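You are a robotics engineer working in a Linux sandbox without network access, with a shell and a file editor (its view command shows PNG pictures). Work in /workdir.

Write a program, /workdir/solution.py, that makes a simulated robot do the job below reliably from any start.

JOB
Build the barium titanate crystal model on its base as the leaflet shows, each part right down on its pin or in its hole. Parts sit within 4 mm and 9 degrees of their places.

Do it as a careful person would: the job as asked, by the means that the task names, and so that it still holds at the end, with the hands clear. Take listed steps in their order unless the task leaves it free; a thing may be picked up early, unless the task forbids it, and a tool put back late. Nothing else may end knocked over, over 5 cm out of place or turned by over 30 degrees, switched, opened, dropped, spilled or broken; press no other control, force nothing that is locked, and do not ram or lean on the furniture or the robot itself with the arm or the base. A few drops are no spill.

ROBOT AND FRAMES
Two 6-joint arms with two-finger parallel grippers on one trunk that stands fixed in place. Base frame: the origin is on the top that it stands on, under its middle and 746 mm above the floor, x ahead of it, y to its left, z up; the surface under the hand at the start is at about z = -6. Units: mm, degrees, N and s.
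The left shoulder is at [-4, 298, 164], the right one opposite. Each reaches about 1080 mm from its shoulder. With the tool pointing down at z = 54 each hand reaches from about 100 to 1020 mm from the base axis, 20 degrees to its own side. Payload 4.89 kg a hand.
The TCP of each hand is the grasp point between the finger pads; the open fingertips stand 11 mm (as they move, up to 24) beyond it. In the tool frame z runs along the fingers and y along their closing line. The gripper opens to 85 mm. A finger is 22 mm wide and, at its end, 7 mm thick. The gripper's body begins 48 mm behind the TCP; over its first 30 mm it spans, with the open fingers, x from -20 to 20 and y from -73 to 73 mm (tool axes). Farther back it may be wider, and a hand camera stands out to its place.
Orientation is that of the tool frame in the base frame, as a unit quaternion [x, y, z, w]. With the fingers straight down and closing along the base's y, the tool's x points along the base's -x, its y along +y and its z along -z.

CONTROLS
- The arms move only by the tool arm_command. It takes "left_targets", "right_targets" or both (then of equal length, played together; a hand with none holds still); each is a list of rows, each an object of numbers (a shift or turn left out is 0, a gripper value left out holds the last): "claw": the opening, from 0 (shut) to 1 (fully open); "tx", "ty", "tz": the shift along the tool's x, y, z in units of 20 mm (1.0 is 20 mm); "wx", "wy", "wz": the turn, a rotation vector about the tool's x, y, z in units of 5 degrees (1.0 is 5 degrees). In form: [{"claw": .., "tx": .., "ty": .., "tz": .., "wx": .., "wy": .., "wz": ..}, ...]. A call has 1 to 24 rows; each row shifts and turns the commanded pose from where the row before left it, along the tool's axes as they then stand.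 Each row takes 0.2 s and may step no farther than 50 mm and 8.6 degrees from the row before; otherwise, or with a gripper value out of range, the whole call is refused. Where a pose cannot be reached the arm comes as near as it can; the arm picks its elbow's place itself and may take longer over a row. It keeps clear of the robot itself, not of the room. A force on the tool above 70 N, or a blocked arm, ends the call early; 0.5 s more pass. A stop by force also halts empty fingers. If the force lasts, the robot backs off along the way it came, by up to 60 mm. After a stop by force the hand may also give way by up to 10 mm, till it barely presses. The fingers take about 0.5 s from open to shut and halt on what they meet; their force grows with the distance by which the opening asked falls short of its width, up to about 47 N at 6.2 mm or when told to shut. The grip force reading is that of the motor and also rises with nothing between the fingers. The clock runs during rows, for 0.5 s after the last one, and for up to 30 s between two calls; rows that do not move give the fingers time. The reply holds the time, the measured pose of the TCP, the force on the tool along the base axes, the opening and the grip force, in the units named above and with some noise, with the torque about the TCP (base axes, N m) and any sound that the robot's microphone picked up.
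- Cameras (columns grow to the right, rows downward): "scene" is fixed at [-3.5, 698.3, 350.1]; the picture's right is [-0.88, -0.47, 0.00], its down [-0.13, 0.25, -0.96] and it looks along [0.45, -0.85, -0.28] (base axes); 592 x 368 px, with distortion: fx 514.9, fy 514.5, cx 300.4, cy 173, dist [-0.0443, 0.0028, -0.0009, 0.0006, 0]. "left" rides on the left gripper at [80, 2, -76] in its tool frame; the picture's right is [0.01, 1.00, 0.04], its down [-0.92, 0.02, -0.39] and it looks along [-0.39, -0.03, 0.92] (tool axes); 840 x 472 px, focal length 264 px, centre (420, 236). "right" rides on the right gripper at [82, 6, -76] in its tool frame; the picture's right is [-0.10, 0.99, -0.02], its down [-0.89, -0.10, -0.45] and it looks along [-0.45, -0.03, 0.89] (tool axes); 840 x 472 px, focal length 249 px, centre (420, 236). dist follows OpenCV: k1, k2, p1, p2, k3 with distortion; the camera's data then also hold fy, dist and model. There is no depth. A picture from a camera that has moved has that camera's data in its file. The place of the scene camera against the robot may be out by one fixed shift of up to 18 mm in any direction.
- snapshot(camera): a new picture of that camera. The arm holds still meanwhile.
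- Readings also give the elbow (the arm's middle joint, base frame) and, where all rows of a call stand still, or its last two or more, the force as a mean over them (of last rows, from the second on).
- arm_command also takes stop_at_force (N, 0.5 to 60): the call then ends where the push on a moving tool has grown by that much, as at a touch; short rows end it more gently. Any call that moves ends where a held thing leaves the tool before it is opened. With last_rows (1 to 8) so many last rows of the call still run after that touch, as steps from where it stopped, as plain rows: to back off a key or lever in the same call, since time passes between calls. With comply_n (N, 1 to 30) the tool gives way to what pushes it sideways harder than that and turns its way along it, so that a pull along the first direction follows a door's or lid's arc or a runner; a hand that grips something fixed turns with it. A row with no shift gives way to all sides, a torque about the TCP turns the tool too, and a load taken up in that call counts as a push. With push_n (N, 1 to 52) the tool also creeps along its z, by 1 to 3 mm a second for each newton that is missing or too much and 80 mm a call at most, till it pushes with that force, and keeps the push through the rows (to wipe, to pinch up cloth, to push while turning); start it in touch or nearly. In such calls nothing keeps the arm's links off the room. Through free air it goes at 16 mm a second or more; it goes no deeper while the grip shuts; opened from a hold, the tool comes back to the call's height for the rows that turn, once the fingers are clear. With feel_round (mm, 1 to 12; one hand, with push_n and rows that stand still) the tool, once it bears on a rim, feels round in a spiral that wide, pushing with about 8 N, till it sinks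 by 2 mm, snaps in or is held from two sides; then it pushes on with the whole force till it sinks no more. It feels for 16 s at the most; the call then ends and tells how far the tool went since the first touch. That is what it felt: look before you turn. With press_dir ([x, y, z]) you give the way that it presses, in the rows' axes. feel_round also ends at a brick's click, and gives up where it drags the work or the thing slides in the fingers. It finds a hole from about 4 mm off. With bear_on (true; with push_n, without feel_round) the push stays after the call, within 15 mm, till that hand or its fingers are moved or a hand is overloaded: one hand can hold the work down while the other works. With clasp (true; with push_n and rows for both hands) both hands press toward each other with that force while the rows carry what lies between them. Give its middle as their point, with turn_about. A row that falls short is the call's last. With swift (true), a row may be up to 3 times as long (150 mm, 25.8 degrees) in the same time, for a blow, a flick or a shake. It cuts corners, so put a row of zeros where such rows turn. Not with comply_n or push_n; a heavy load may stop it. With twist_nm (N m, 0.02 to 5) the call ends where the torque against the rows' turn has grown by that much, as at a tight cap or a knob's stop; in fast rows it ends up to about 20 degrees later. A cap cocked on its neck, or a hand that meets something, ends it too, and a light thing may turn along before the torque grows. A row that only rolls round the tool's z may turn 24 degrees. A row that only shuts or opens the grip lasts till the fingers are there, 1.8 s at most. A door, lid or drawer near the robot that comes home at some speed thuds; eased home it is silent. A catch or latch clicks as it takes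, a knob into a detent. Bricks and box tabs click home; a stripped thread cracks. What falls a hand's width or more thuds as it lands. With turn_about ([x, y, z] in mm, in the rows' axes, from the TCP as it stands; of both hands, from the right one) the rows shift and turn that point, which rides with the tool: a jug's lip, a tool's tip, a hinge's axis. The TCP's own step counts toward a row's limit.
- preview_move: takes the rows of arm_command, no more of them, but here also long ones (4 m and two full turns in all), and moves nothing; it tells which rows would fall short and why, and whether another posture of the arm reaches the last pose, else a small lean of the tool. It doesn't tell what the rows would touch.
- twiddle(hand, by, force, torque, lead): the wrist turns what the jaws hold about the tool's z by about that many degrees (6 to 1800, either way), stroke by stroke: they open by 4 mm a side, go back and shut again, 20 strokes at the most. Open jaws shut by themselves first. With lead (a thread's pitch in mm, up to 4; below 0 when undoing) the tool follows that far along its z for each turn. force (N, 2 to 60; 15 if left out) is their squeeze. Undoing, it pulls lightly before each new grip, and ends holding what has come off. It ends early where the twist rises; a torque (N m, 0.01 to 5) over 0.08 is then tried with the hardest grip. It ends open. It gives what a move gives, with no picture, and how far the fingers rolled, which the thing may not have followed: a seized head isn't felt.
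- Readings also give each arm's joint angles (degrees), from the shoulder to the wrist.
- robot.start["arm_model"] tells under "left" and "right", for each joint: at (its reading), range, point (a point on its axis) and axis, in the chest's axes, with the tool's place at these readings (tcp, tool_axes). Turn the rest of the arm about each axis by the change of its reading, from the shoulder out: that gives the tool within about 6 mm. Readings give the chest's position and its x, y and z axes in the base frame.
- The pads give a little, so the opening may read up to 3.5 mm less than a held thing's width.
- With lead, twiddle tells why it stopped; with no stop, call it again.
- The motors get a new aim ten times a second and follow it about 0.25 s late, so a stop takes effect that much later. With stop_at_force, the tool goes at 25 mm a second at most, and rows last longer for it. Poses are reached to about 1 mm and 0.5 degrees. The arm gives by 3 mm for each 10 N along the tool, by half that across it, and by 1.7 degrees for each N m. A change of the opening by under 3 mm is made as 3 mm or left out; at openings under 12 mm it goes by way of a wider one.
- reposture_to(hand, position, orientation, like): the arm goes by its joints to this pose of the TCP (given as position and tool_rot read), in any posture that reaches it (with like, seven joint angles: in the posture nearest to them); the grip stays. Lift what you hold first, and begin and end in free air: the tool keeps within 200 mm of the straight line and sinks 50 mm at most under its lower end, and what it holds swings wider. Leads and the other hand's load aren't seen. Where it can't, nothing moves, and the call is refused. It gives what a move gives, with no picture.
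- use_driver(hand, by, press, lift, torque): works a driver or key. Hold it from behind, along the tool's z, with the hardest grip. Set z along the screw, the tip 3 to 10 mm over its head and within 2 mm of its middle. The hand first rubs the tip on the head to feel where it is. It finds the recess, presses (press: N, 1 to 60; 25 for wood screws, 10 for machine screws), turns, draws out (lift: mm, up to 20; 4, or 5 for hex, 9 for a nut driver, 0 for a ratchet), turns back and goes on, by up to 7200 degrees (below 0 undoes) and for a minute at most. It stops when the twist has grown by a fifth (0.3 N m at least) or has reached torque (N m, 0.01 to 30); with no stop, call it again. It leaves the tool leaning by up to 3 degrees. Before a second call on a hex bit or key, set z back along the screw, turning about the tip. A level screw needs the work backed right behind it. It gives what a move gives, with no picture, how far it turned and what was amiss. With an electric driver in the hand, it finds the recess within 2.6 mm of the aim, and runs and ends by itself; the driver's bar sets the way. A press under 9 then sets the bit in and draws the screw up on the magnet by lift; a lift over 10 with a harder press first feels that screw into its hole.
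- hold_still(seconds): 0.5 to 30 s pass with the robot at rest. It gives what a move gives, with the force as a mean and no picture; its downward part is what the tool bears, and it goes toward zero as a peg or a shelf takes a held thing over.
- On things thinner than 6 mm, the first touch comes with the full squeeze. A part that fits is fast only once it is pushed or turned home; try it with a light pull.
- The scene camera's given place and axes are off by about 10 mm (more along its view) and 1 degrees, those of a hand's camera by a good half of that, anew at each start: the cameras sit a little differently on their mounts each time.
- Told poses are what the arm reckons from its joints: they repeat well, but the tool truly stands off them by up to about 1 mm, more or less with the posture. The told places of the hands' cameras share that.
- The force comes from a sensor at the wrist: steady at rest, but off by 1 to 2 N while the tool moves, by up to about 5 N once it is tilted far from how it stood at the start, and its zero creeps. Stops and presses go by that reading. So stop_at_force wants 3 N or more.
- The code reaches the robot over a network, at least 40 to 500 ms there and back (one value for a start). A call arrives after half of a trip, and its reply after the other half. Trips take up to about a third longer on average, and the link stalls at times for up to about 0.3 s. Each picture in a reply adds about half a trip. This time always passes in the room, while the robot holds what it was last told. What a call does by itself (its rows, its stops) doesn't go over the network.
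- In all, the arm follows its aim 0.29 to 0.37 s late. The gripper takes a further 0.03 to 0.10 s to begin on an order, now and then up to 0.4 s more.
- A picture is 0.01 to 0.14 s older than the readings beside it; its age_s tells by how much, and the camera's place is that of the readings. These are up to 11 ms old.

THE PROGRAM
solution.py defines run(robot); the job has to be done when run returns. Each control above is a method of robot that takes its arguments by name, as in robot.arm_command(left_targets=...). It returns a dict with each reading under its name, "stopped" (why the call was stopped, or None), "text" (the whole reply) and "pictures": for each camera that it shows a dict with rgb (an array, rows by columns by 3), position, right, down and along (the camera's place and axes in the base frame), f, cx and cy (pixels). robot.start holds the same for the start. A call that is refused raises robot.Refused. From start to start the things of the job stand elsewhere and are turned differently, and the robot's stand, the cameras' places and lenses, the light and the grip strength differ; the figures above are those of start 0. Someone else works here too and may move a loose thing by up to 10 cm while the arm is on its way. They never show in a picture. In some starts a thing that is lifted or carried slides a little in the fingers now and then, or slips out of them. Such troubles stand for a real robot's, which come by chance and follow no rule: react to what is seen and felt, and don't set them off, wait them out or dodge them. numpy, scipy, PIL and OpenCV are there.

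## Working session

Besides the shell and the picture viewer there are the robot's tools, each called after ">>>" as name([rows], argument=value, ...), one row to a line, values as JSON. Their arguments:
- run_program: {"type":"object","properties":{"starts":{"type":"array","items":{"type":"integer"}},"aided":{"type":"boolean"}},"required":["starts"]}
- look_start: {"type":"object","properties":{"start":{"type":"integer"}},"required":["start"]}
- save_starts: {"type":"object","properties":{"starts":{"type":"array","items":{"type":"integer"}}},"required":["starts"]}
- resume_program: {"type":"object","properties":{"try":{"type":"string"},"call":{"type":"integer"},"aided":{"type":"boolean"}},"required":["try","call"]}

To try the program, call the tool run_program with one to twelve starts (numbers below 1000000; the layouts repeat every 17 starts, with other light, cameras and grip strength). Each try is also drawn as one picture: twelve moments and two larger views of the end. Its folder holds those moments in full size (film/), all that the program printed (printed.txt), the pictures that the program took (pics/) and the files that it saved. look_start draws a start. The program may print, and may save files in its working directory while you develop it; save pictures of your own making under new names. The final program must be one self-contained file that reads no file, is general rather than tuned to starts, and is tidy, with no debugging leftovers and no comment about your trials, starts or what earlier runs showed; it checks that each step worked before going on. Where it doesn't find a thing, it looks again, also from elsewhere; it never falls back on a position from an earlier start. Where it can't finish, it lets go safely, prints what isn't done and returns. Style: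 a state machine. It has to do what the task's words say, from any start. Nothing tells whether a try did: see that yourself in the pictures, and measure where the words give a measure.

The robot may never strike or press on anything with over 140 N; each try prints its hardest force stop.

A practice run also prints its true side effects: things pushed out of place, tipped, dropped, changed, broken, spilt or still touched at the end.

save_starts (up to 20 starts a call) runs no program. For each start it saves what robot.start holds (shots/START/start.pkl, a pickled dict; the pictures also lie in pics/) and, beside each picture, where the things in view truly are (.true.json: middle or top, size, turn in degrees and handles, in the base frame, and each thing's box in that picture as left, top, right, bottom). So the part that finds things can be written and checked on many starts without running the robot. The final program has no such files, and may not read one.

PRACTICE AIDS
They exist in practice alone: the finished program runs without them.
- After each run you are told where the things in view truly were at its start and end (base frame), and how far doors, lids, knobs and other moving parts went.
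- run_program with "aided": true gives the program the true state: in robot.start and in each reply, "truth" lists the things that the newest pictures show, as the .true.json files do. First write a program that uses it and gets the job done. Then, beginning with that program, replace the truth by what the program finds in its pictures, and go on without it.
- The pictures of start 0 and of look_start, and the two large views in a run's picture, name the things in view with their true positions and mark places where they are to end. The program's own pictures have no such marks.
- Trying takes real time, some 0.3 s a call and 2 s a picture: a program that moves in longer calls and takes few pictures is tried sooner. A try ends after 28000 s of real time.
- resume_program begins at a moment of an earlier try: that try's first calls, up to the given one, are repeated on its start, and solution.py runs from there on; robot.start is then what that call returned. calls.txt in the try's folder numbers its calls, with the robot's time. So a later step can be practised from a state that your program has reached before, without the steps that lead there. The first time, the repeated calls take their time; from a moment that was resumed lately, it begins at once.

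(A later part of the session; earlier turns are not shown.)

View /workdir/tmp/sc.png

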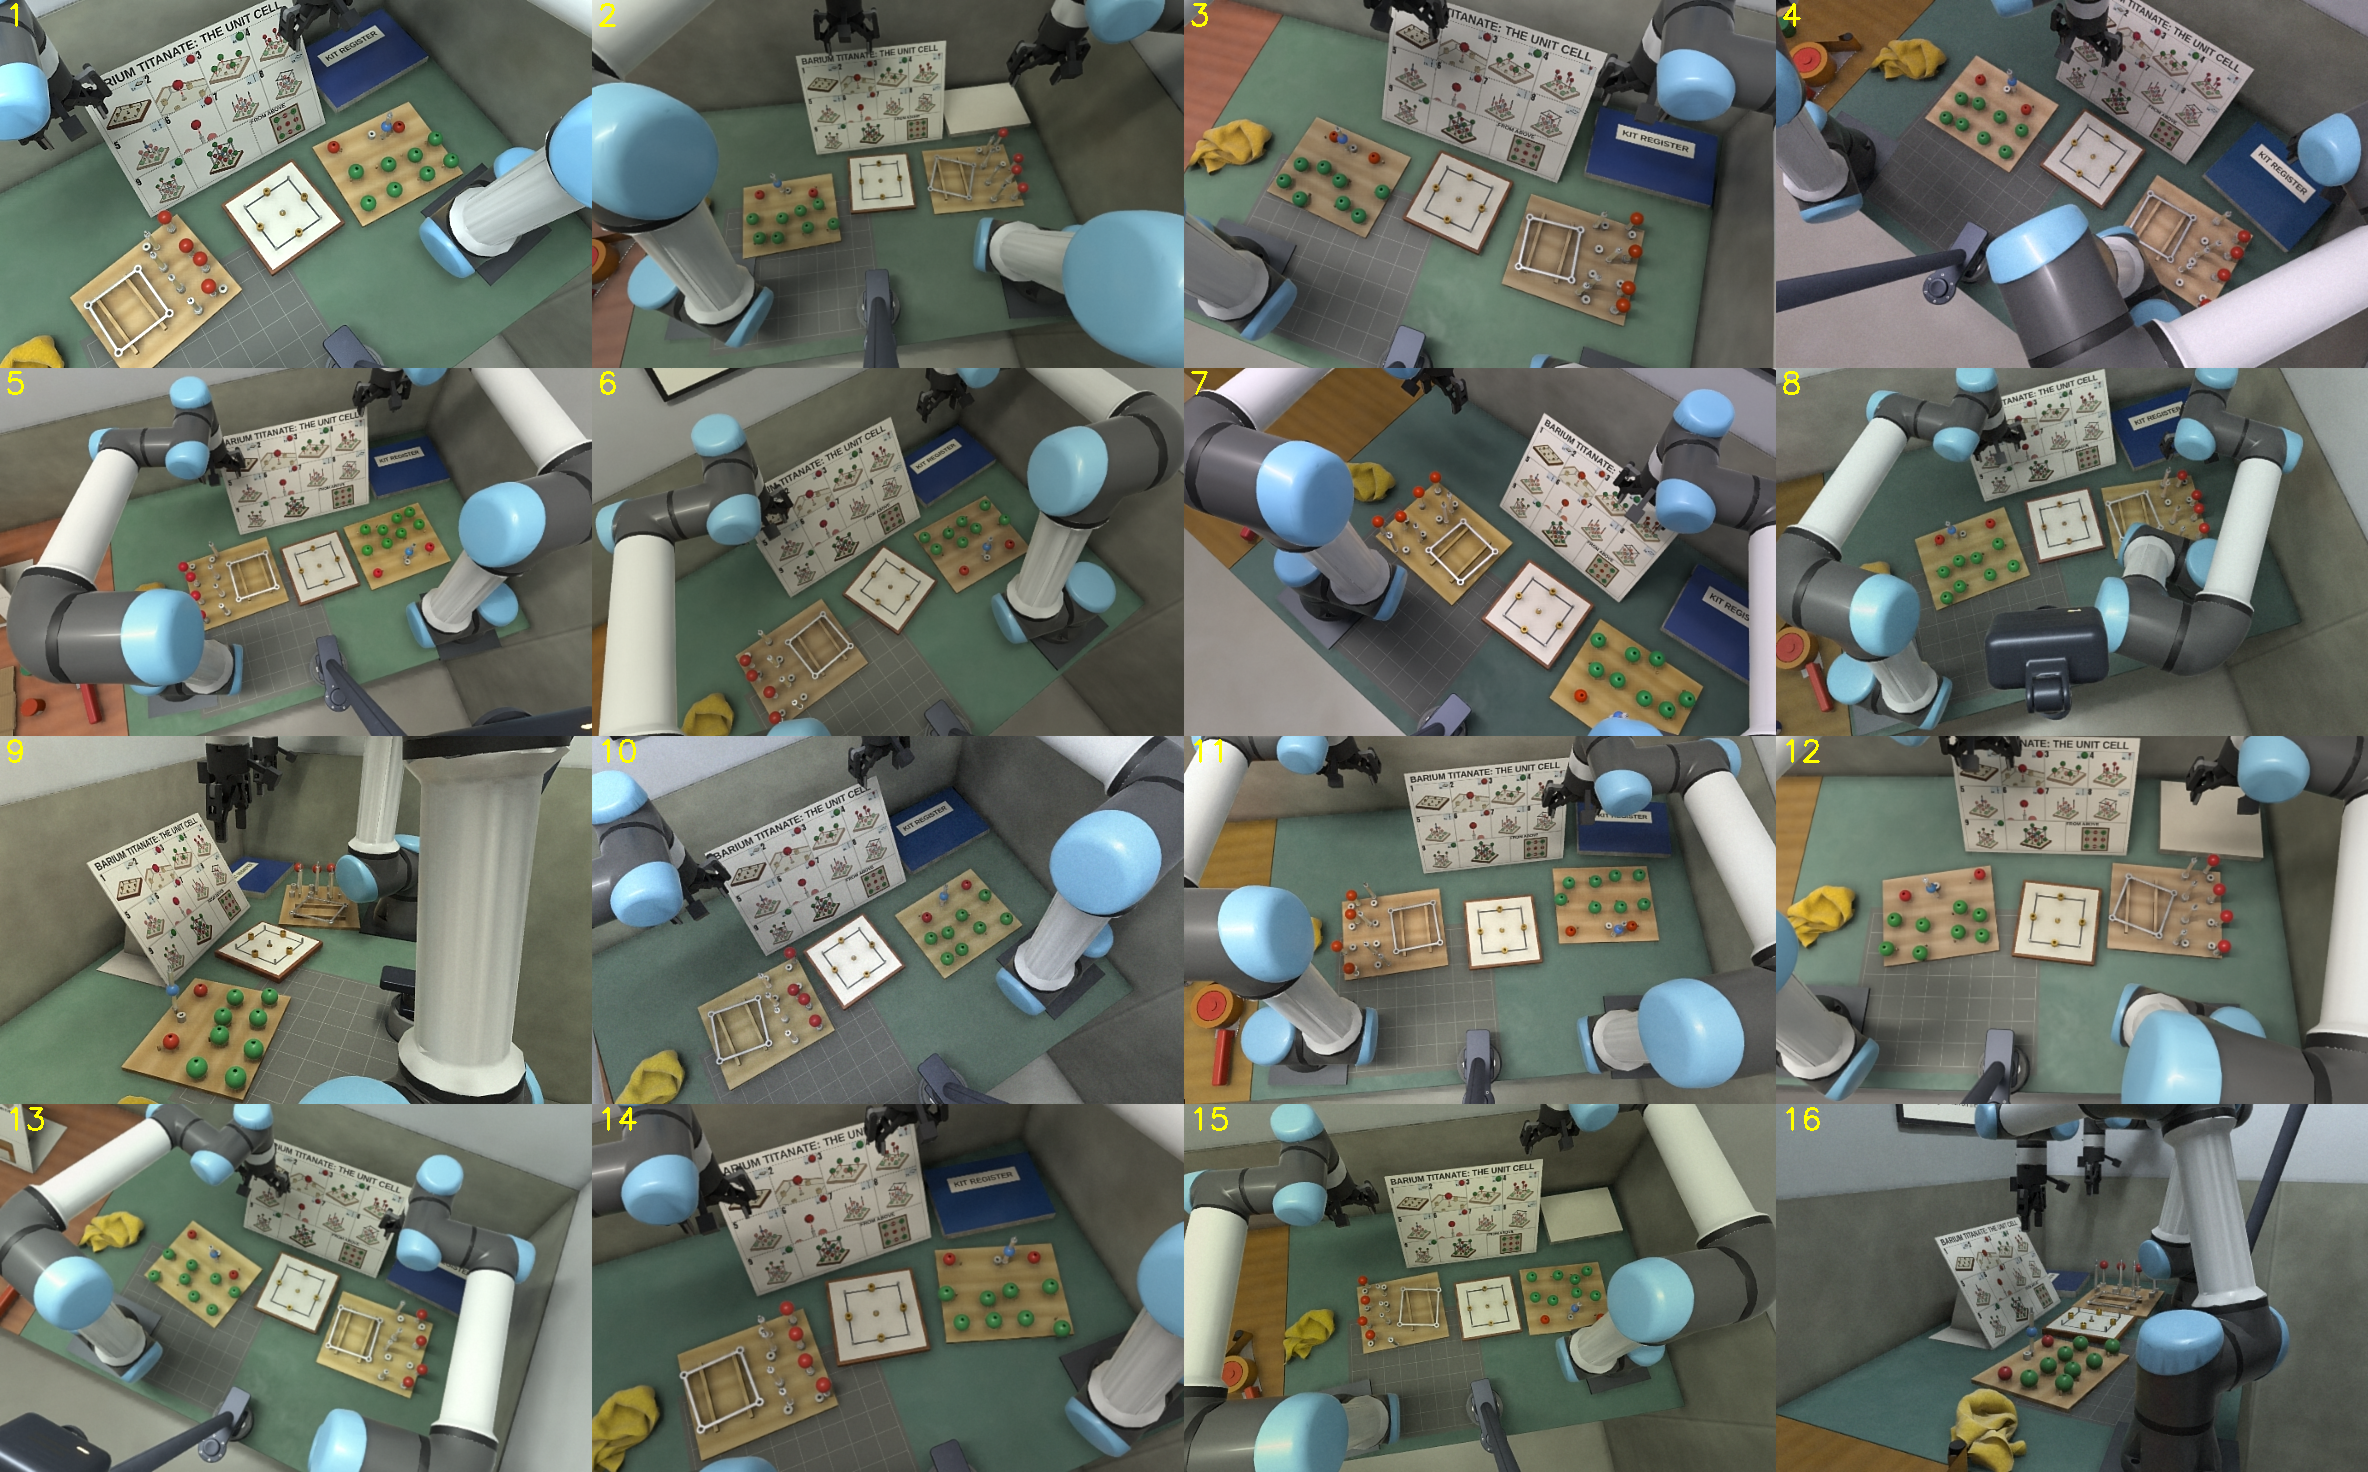

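```bash
cd /workdir && mkdir -p dev && cat > dev/base.py <<'EOF'
import numpy as np, cv2, pickle
from scipy.spatial.transform import Rotation as Rot
DOWN = Rot.from_quat([0,1,0,0])
def ori(yaw=0, pitch=0, roll=0):
    return Rot.from_euler('z',yaw,degrees=True)*DOWN*Rot.from_euler('y',pitch,degrees=True)*Rot.from_euler('x',roll,degrees=True)
class Arm:
    def __init__(s, robot, side):
        s.r=robot; s.side=side; s.upd(robot.start)
    def upd(s, rep):
        s.rep=rep; s.p=np.array(rep[s.side+'_position']); s.R=Rot.from_quat(rep[s.side+'_tool_rot'])
        s.F=np.array(rep[s.side+'_wrist_force']); s.w=rep[s.side+'_grip_width']
        return rep
    def rows(s,p,R,claw=None,step=45,p0=None,R0=None):
        p0=s.p if p0 is None else p0; R0=s.R if R0 is None else R0
        p=np.array(p,float); rv=(R0.inv()*R).as_rotvec(degrees=True)
        n=max(1,int(np.ceil(np.linalg.norm(p-p0)/step)),int(np.ceil(np.linalg.norm(rv)/8)))
        out=[]
        for i in range(n):
            Ri=R0*Rot.from_rotvec(rv*i/n,degrees=True)
            t=Ri.inv().apply((p-p0)/n)/20; w=rv/n/5
            d=dict(tx=t[0],ty=t[1],tz=t[2],wx=w[0],wy=w[1],wz=w[2])
            d={k:float(v) for k,v in d.items()}
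            if claw is not None: d['claw']=float(claw)
            out.append(d)
        return out
    def cmd(s,rows,**k):
        return s.upd(s.r.arm_command(**{s.side+'_targets':rows},**k))
    def go(s,p,R=None,claw=None,step=45,**k):
        R=s.R if R is None else R
        rows=s.rows(p,R,claw,step)
        for i in range(0,len(rows),24):
            rep=s.cmd(rows[i:i+24],**k)
            if rep['stopped']: break
        print(s.side,'go',np.round(p,1),'->',s.p,'err',np.round(s.p-p,1),np.round((R.inv()*s.R).as_rotvec(degrees=True),2),'F',s.F,'w',s.w,rep['stopped'],'t',rep['t'],list(rep.get('pictures',{})))
        return rep
    def snap(s):
        rep=s.r.snapshot(camera=s.side)
        return rep
EOF
cat dev/base.py > solution.py; cat >> solution.py <<'EOF'
def run(robot):
    L=Arm(robot,'left'); R=Arm(robot,'right')
    print([m for m in dir(robot) if not m.startswith('_')])
    rep=L.go([560,-16,330]); print(rep['text']); print({k:v for k,v in rep.items() if k not in('pictures','text')})
    for y in (-30,-130,-230):
        for z,x in ((230,520),(140,490)):
            L.go([x,y+40,z],ori(0,-35)); rep=L.snap()
        L.go([500,y+40,260],ori(0,-35))
    print(rep['text']);print({k:v for k,v in rep.items() if k not in('pictures','text')})
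    L.go([344,-85,160],ori(0)); L.snap()
    L.go([344,-85,70],ori(0)); L.snap()
    L.go([300,-85,70],ori(0,-25)); L.snap()
    L.go([344,-85,200],ori(0))
    L.go([320,180,200],ori(0)); rep=L.snap(); print(rep.get('truth'))
    L.go([380,180,150],ori(0)); rep=L.snap(); print(rep.get('truth'))
    L.go([320,180,100],ori(0,-25)); rep=L.snap(); print(rep.get('truth'))
    R.go([330,-430,160],ori(0)); rep=R.snap(); print(rep.get('truth'))
    R.go([330,-280,160],ori(0)); rep=R.snap(); print(rep.get('truth'))
    R.go([330,-280,160],ori(-90));
    R.go([330,-330,100],ori(-90,-35)); rep=R.snap(); print(rep.get('truth'))
    R.go([330,-280,200],ori(-90));
EOF
```

```text
(no output)
```

>>> run_program(starts=[0], aided=true)

```text
start 0: the program ran to its end; ended at 54 s after 37 calls; force stops 0; side effects: none; picture: runs/002_start0/film.png
truly, at the start (base frame, mm): crystal model base middle [344.0, -85.0, 12.0], turned -90.0 degrees; green ball middle [235.0, 273.0, 20.0], turned -36.0 degrees; green ball middle [289.0, 253.0, 20.0], turned -168.0 degrees; corner rod middle [245.0, -411.0, 59.0], turned -99.0 degrees; green ball middle [217.0, 212.0, 20.0], turned 51.0 degrees; green ball middle [318.0, 184.0, 20.0], turned 60.0 degrees; corner rod middle [299.0, -413.0, 59.0], turned -134.0 degrees; green ball middle [306.0, 138.0, 20.0], turned -27.0 degrees; corner rod middle [350.0, -392.0, 59.0], turned 59.0 degrees; green ball middle [307.0, 69.0, 20.0], turned -97.0 degrees; corner rod middle [426.0, -401.0, 60.0], turned -94.0 degrees; stalked red ball middle [242.0, -466.0, 47.0], turned 173.0 degrees; stalked red ball middle [291.0, -452.0, 47.0], turned -66.0 degrees; stalked red ball middle [337.0, -452.0, 47.0], turned -102.0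 degrees; stalked red ball middle [412.0, -475.0, 47.0], turned 101.0 degrees; drilled red ball middle [375.0, 281.0, 17.0], turned 122.0 degrees
truly, at the end (base frame, mm): crystal model base middle [344.0, -85.0, 12.0], turned -90.0 degrees; green ball middle [235.0, 273.0, 20.0], turned -36.0 degrees; green ball middle [289.0, 253.0, 20.0], turned -168.0 degrees; corner rod middle [245.0, -411.0, 59.0], turned -99.0 degrees; green ball middle [217.0, 212.0, 20.0], turned 51.0 degrees; green ball middle [318.0, 184.0, 20.0], turned 60.0 degrees; corner rod middle [299.0, -413.0, 59.0], turned -134.0 degrees; green ball middle [236.0, 137.0, 20.0], turned -59.0 degrees; green ball middle [306.0, 138.0, 20.0], turned -27.0 degrees; corner rod middle [350.0, -392.0, 59.0], turned 59.0 degrees; green ball middle [237.0, 69.0, 20.0], turned 38.0 degrees; green ball middle [307.0, 69.0, 20.0], turned -97.0 degrees; corner rod middle [426.0, -401.0, 60.0], turned -94.0 degrees; stalked red ball middle [242.0, -466.0, 47.0], turned 173.0 degrees; stalked red ball middle [291.0, -452.0, 47.0], turned -66.0 degrees; stalked red ball middle [337.0, -452.0, 47.0], turned -102.0 degrees
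2 None t 48.6 []
right go [ 330 -330  100] -> [ 330.2 -329.2  100.7] err [0.2 0.8 0.7] [-0.34 -0.15  0.28] F [-1.1 -0.8  2.2] w 85.2 None t 50.8 []
[{'name': 'crystal model base', 'centre': [344.0, -85.0, 12.0], 'size': [195.0, 195.0, 36.0], 'yaw': -90.0, 'tilt': 0, 'foot_top_z': [-6.0, 30.0]}, {'name': 'green ball', 'centre': [235.0, 273.0, 20.0], 'size': [35.0, 33.0, 33.0], 'yaw': -36.0, 'tilt': 0, 'foot_top_z': [3.0, 37.0]}, {'name': 'green ball', 'centre': [289.0, 253.0, 20.0], 'size': [35.0, 33.0, 33.0], 'yaw': -168.0, 'tilt': 0, 'foot_top_z': [3.0, 37.0]}, {'name': 'corner rod', 'centre': [245.0, -411.0, 59.0], 'size': [13.0, 13.0, 110.0], 'yaw': -99.0, 'tilt': 0, 'foot_top_z': [3.0, 114.0]}, {'name': 'green ball', 'centre': [217.0, 212.0, 20.0], 'size': [35.0, 33.0, 33.0], 'yaw': 51.0, 'tilt': 0, 'foot_top_z': [3.0, 37.0]}, {'name': 'green ball', 'centre': [318.0, 184.0, 20.0], 'size': [35.0, 33.0, 33.0], 'yaw': 60.0, 'tilt': 0, 'foot_top_z': [3.0, 37.0]}, {'name': 'corner rod', 'centre': [299.0, -413.0, 59.0], 'size': [13.0, 13.0, 110.0], 'yaw': -134.0, 'tilt': 0, 'foot_top_z': [3.0, 114.0]}, {'name': 'green ball', 'centre': [236.0, 137.0, 20.0], 'size': [35.0, 33.0, 33.0], 'yaw': -59.0, 'tilt': 0, 'foot_top_z': [3.0, 37.0]}, {'name': 'green ball', 'centre': [306.0, 138.0, 20.0], 'size': [35.0, 33.0, 33.0], 'yaw': -27.0, 'tilt': 0, 'foot_top_z': [3.0, 37.0]}, {'name': 'corner rod', 'centre': [350.0, -392.0, 59.0], 'size': [13.0, 13.0, 110.0], 'yaw': 59.0, 'tilt': 0, 'foot_top_z': [3.0, 114.0]}, {'name': 'green ball', 'centre': [237.0, 69.0, 20.0], 'size': [35.0, 33.0, 33.0], 'yaw': 38.0, 'tilt': 0, 'foot_top_z': [3.0, 37.0]}, {'name': 'green ball', 'centre': [307.0, 69.0, 20.0], 'size': [35.0, 33.0, 33.0], 'yaw': -97.0, 'tilt': 0, 'foot_top_z': [3.0, 37.0]}, {'name':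 'corner rod', 'centre': [426.0, -401.0, 60.0], 'size': [13.0, 13.0, 110.0], 'yaw': -94.0, 'tilt': 0, 'foot_top_z': [5.0, 116.0]}, {'name': 'stalked red ball', 'centre': [242.0, -466.0, 47.0], 'size': [29.0, 29.0, 88.0], 'yaw': 173.0, 'tilt': 0, 'foot_top_z': [3.0, 91.0]}, {'name': 'stalked red ball', 'centre': [291.0, -452.0, 47.0], 'size': [29.0, 29.0, 88.0], 'yaw': -66.0, 'tilt': 0, 'foot_top_z': [3.0, 91.0]}, {'name': 'stalked red ball', 'centre': [337.0, -452.0, 47.0], 'size': [29.0, 29.0, 88.0], 'yaw': -102.0, 'tilt': 0, 'foot_top_z': [3.0, 91.0]}]
right go [ 330 -280  200] -> [ 330.3 -280.6  199.7] err [ 0.3 -0.6 -0.3] [ 0.08  0.24 -0.16] F [ 0.1 -0.2  0.2] w 85.2 None t 53.6 []
```

```bash
cd /workdir; ls -R runs/002_start0 | head -80; cut -c1-900 runs/002_start0/printed.txt | grep -v "^\[{'name" ; cat runs/002_start0/calls.txt | cut -c1-200 | head -20
```

```text
runs/002_start0:
calls.txt
film
film.png
pics
printed.txt
solution.py

runs/002_start0/film:
00_0s.png
01_6s.png
02_13s.png
03_13s.png
04_20s.png
05_25s.png
06_32s.png
07_37s.png
08_42s.png
09_42s.png
10_49s.png
11_54s.png

runs/002_start0/pics:
000_left.json
000_left.png
000_right.json
000_right.png
000_scene.json
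000_scene.png
003_left.json
003_left.png
006_left.json
006_left.png
009_left.json
009_left.png
012_left.json
012_left.png
015_left.json
015_left.png
018_left.json
018_left.png
021_left.json
021_left.png
024_left.json
024_left.png
026_left.json
026_left.png
030_left.json
030_left.png
032_left.json
032_left.png
035_left.json
035_left.png
037_right.json
037_right.png
040_right.json
040_right.png
044_right.json
044_right.png
['Refused', 'start']
left go [560 -16 330] -> [559.7 -16.3 330.1] err [-0.3 -0.3  0.1] [ 0.   -0.11 -0.11] F [0.4 1.  0.4] w 85.2 None t 1.4 []
t: 1.4
left_position: [559.7, -16.3, 330.1]
left_tool_rot: [-0.001, 1.0, 0.0, 0.001]
left_wrist_force: [0.4, 1.0, 0.4]
left_moment: [-0.12, 0.07, 0.0]
left_grip_width: 85.2
left_grip_force: 0.0
left_joint angles: [29.5, 21.8, 0.0, 66.3, 88.2, 90.0, 29.5]
left_elbow: [193.9, 335.9, 559.0]
right_position: [364.8, -425.7, 251.5]
right_tool_rot: [0.0, 1.0, 0.0, 0.0]
right_wrist_force: [0.1, 0.3, 0.4]
right_moment: [-0.04, 0.03, 0.0]
right_grip_width: 85.2
right_grip_force: 0.1
right_joint angles: [-27.2, -30.6, 0.0, 125.8, 95.2, 90.0, -27.2]
right_elbow: [-129.0, -315.0, 530.0]
left joints allow a turn about the tool's z of: [200.0, -140.0]
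chest position: [0.0, -0.0, 164.2]
chest axes: [[1.0, 0.0, 0.0], [0.0, 1.0, 0.0], [0.0, 0.0, 1.0]]
{'stopped': None, 't': 1.4, 'left_position': [559.7, -16.3, 330.1], 'left_tool_rot': [-0.001, 1.0, 0.0, 0.001], 'left_wrist_force': [0.4, 1.0, 0.4], 'left_moment': [-0.12, 0.07, 0.0], 'left_grip_width': 85.2, 'left_grip_force': 0.0, 'left_joint angles': [29.5, 21.8, 0.0, 66.3, 88.2, 90.0, 29.5], 'left_elbow': [193.9, 335.9, 559.0], 'right_position': [364.8, -425.7, 251.5], 'right_tool_rot': [0.0, 1.0, 0.0, 0.0], 'right_wrist_force': [0.1, 0.3, 0.4], 'right_moment': [-0.04, 0.03, 0.0], 'right_grip_width': 85.2, 'right_grip_force': 0.1, 'right_joint angles': [-27.2, -30.6, 0.0, 125.8, 95.2, 90.0, -27.2], 'right_elbow': [-129.0, -315.0, 530.0], "left joints allow a turn about the tool's z of": [200.0, -140.0], 'chest position': [0.0, -0.0, 164.2], 'chest axes': [[1.0, 0.0, 0.0], [0.0, 1.0, 0.0], [0.0, 0.0, 1.0]], 'truth': [{'name': 'crystal model base', 'centre': [344.0, -85.0, 12.0], 'size
left go [520  10 230] -> [520.7  11.  230.6] err [0.7 1.  0.6] [ 0.11 -0.02 -0.03] F [-0.1 -0.1  2.9] w 85.2 None t 3.5 []
left go [490  10 140] -> [489.3   9.8 139.5] err [-0.7 -0.2 -0.5] [ 0.03 -0.02  0.11] F [-0.7 -0.2  3.2] w 85.2 None t 6.0 []
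left go [500  10 260] -> [499.7  10.  259.9] err [-0.3  0.  -0.1] [0.03 0.09 0.11] F [-0.5 -0.4  2.1] w 85.2 None t 8.5 []
left go [520 -90 230] -> [520.8 -90.2 230.1] err [ 0.8 -0.2  0.1] [-0.14 -0.02 -0.07] F [-0.4 -0.6  3.3] w 85.2 None t 10.3 []
left go [490 -90 140] -> [490.3 -90.4 140.8] err [ 0.3 -0.4  0.8] [-0.07 -0.17 -0.22] F [-0.8  0.2  3.1] w 85.2 None t 12.8 []
left go [500 -90 260] -> [500.6 -89.3 259.3] err [ 0.6  0.7 -0.7] [0.18 0.09 0.18] F [-0.3 -0.1  2.2] w 85.2 None t 15.5 []
left go [ 520 -190  230] -> [ 519.5 -190.6  229.5] err [-0.5 -0.6 -0.5] [-0.14  0.2  -0.07] F [-0.7  0.2  2.6] w 85.2 None t 17.2 []
left go [ 490 -190  140] -> [ 491.  -189.5  140.2] err [1.  0.5 0.2] [-0.03  0.09 -0.11] F [-0.2  0.4  3.5] w 85.2 None t 19.7 []
left go [ 500 -190  260] -> [ 499.6 -189.7  260. ] err [-0.4  0.3  0. ] [-0.03  0.2  -0.11] F [-1.1 -0.2  2.2] w 85.2 None t 22.1 []
taken
{'stopped': None, 'taken': '', 'truth': [{'name': 'crystal model base', 'centre': [344.0, -85.0, 12.0], 'size': [195.0, 195.0, 36.0], 'yaw': -90.0, 'tilt': 0, 'foot_top_z': [-6.0, 30.0]}, {'name': 'green ball', 'centre': [235.0, 273.0, 20.0], 'size': [35.0, 33.0, 33.0], 'yaw': -36.0, 'tilt': 0, 'foot_top_z': [3.0, 37.0]}, {'name': 'green ball', 'centre': [289.0, 253.0, 20.0], 'size': [35.0, 33.0, 33.0], 'yaw': -168.0, 'tilt': 0, 'foot_top_z': [3.0, 37.0]}, {'name': 'corner rod', 'centre': [245.0, -411.0, 59.0], 'size': [13.0, 13.0, 110.0], 'yaw': -99.0, 'tilt': 0, 'foot_top_z': [3.0, 114.0]}, {'name': 'green ball', 'centre': [217.0, 212.0, 20.0], 'size': [35.0, 33.0, 33.0], 'yaw': 51.0, 'tilt': 0, 'foot_top_z': [3.0, 37.0]}, {'name': 'green ball', 'centre': [318.0, 184.0, 20.0], 'size': [35.0, 33.0, 33.0], 'yaw': 60.0, 'tilt': 0, 'foot_top_z': [3.0, 37.0]}, {'name': 'corner rod', 'centre
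left go [344 -85 160] -> [343.9 -84.8 159.4] err [-0.1  0.2 -0.6] [ 0.23 -0.46  0.46] F [ 0.6 -0.5  0.4] w 85.2 None t 24.4 []
left go [344 -85  70] -> [344.1 -84.4  70.1] err [0.1 0.6 0.1] [-0.34  0.   -0.11] F [0.  0.1 0.8] w 85.2 None t 26.7 []
left go [300 -85  70] -> [300.6 -84.6  70.1] err [0.6 0.4 0.1] [ 0.29  0.18 -0.3 ] F [-0.6  0.1  2.2] w 85.2 None t 29.4 []
left go [344 -85 200] -> [343.6 -85.5 199.5] err [-0.4 -0.5 -0.5] [-0.23  0.    0.  ] F [0.4 0.1 0.1] w 85.2 None t 32.0 []
left go [320 180 200] -> [320.2 179.5 200.4] err [ 0.2 -0.5  0.4] [-0.23  0.    0.  ] F [ 0.2 -0.1  1. ] w 85.2 None t 34.5 []
left go [380 180 150] -> [380.7 179.4 150.2] err [ 0.7 -0.6  0.2] [-0.11  0.23  0.  ] F [-0.3  0.2  1.3] w 85.2 None t 36.7 []
left go [320 180 100] -> [320.1 180.8 100.1] err [0.1 0.8 0.1] [ 0.22 -0.18 -0.05] F [-0.4  0.   2.3] w 85.2 None t 39.4 []
right go [ 330 -430  160] -> [ 330.1 -430.   160. ] err [0.1 0.  0. ] [-0.11  0.    0.  ] F [0.5 0.3 0.6] w 85.2 None t 41.8 []
right go [ 330 -280  160] -> [ 330.4 -280.4  160.3] err [ 0.4 -0.4  0.3] [0.23 0.11 0.  ] F [ 1.2 -0.2  0.4] w 85.2 None t 44.5 []
right go [ 330 -280  160] -> [ 330.2 -280.4  159.9] err [ 0.2 -0.4 -0.1] [0.16 0.   0.16] F [ 0.3 -0.1  0.5] w 85.2 None t 48.6 []
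right go [ 330 -330  100] -> [ 330.2 -329.2  100.7] err [0.2 0.8 0.7] [-0.34 -0.15  0.28] F [-1.1 -0.8  2.2] w 85.2 None t 50.8 []
right go [ 330 -280  200] -> [ 330.3 -280.6  199.7] err [ 0.3 -0.6 -0.3] [ 0.08  0.24 -0.16] F [ 0.1 -0.2  0.2] w 85.2 None t 53.6 []
1 1.4 s arm_command
2 3.5 s arm_command
3 4.0 s snapshot
4 6.0 s arm_command
5 6.5 s snapshot
6 8.5 s arm_command
7 10.3 s arm_command
8 10.8 s snapshot
9 12.8 s arm_command
10 13.2 s snapshot
11 15.5 s arm_command
12 17.2 s arm_command
13 17.7 s snapshot
14 19.7 s arm_command
15 20.1 s snapshot
16 22.1 s arm_command
17 24.4 s arm_command
18 24.9 s snapshot
19 26.7 s arm_command
20 27.2 s snapshot
```

View /workdir/runs/002_start0/film.png

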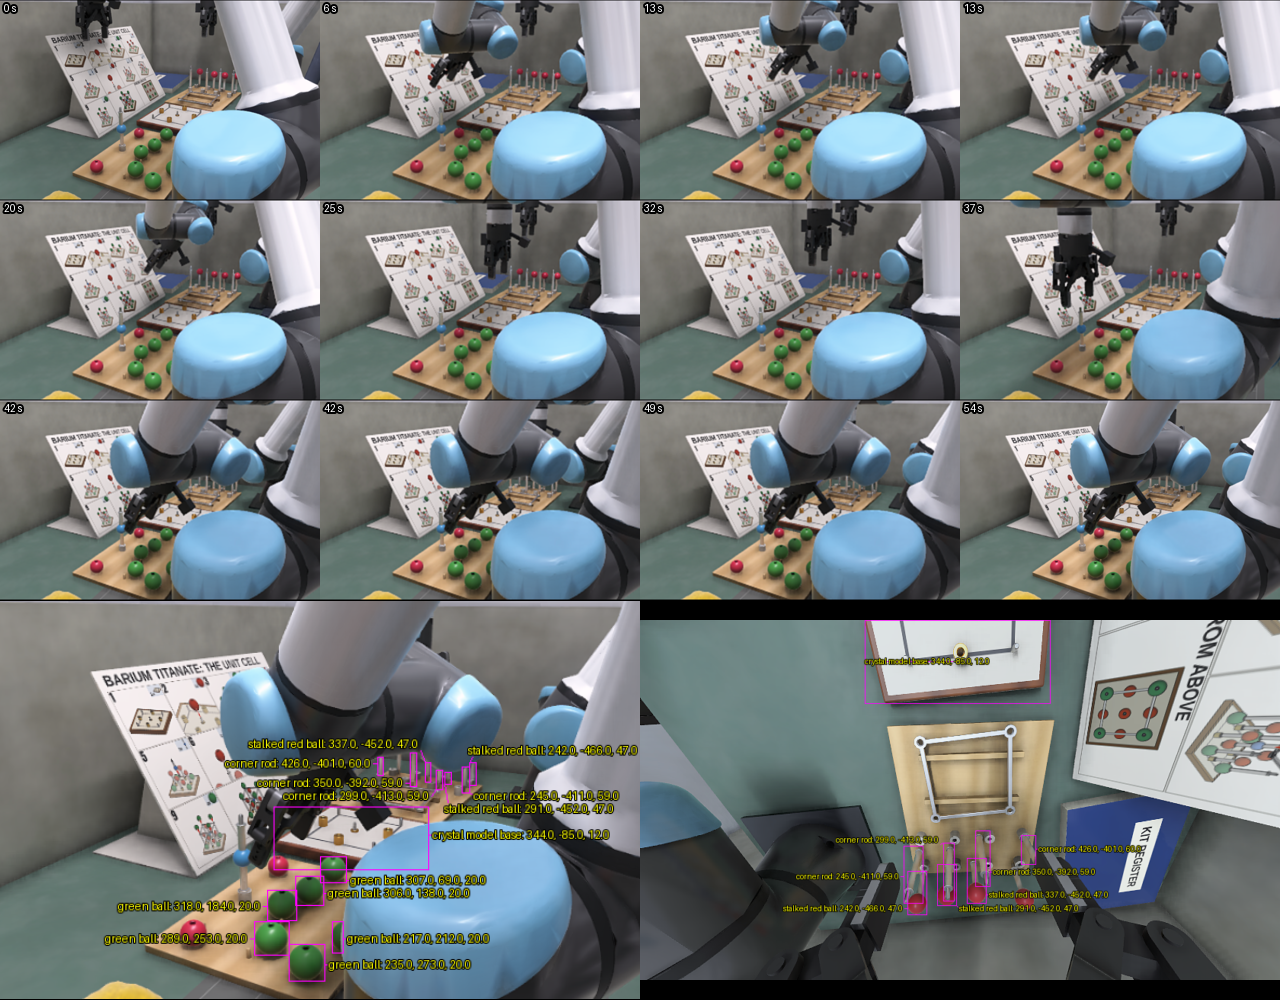

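```bash
cd /workdir && cat > dev/mont.py <<'EOF'
import sys, cv2, numpy as np
# usage: mont.py out ncols scale rot files...
out,nc,sc,rot=sys.argv[1],int(sys.argv[2]),float(sys.argv[3]),int(sys.argv[4])
ims=[]
for f in sys.argv[5:]:
    crop=None
    if ':' in f: f,c=f.split(':'); crop=[int(x) for x in c.split(',')]
    im=cv2.imread(f)
    if crop: im=im[crop[1]:crop[3],crop[0]:crop[2]]
    if rot: im=im[::-1,::-1]
    im=cv2.resize(im,None,fx=sc,fy=sc,interpolation=cv2.INTER_CUBIC if sc>1 else cv2.INTER_AREA)
    cv2.putText(im,f.split('/')[-1],(5,18),0,0.6,(0,255,255),1)
    ims.append(im)
h=max(i.shape[0] for i in ims); w=max(i.shape[1] for i in ims)
ims=[np.pad(i,((0,h-i.shape[0]),(0,w-i.shape[1]),(0,0))) for i in ims]
while len(ims)%nc: ims.append(np.zeros_like(ims[0]))
cv2.imwrite(out,np.vstack([np.hstack(ims[i:i+nc]) for i in range(0,len(ims),nc)]))
EOF
P=runs/002_start0/pics; python3 dev/mont.py tmp/a.png 1 2.2 1 $P/003_left.png $P/009_left.png;  python3 dev/mont.py tmp/b.png 1 2.2 1 $P/006_left.png $P/012_left.png; python3 dev/mont.py tmp/c.png 1 2.2 1 $P/015_left.png $P/018_left.png
```

```text
(no output)
```

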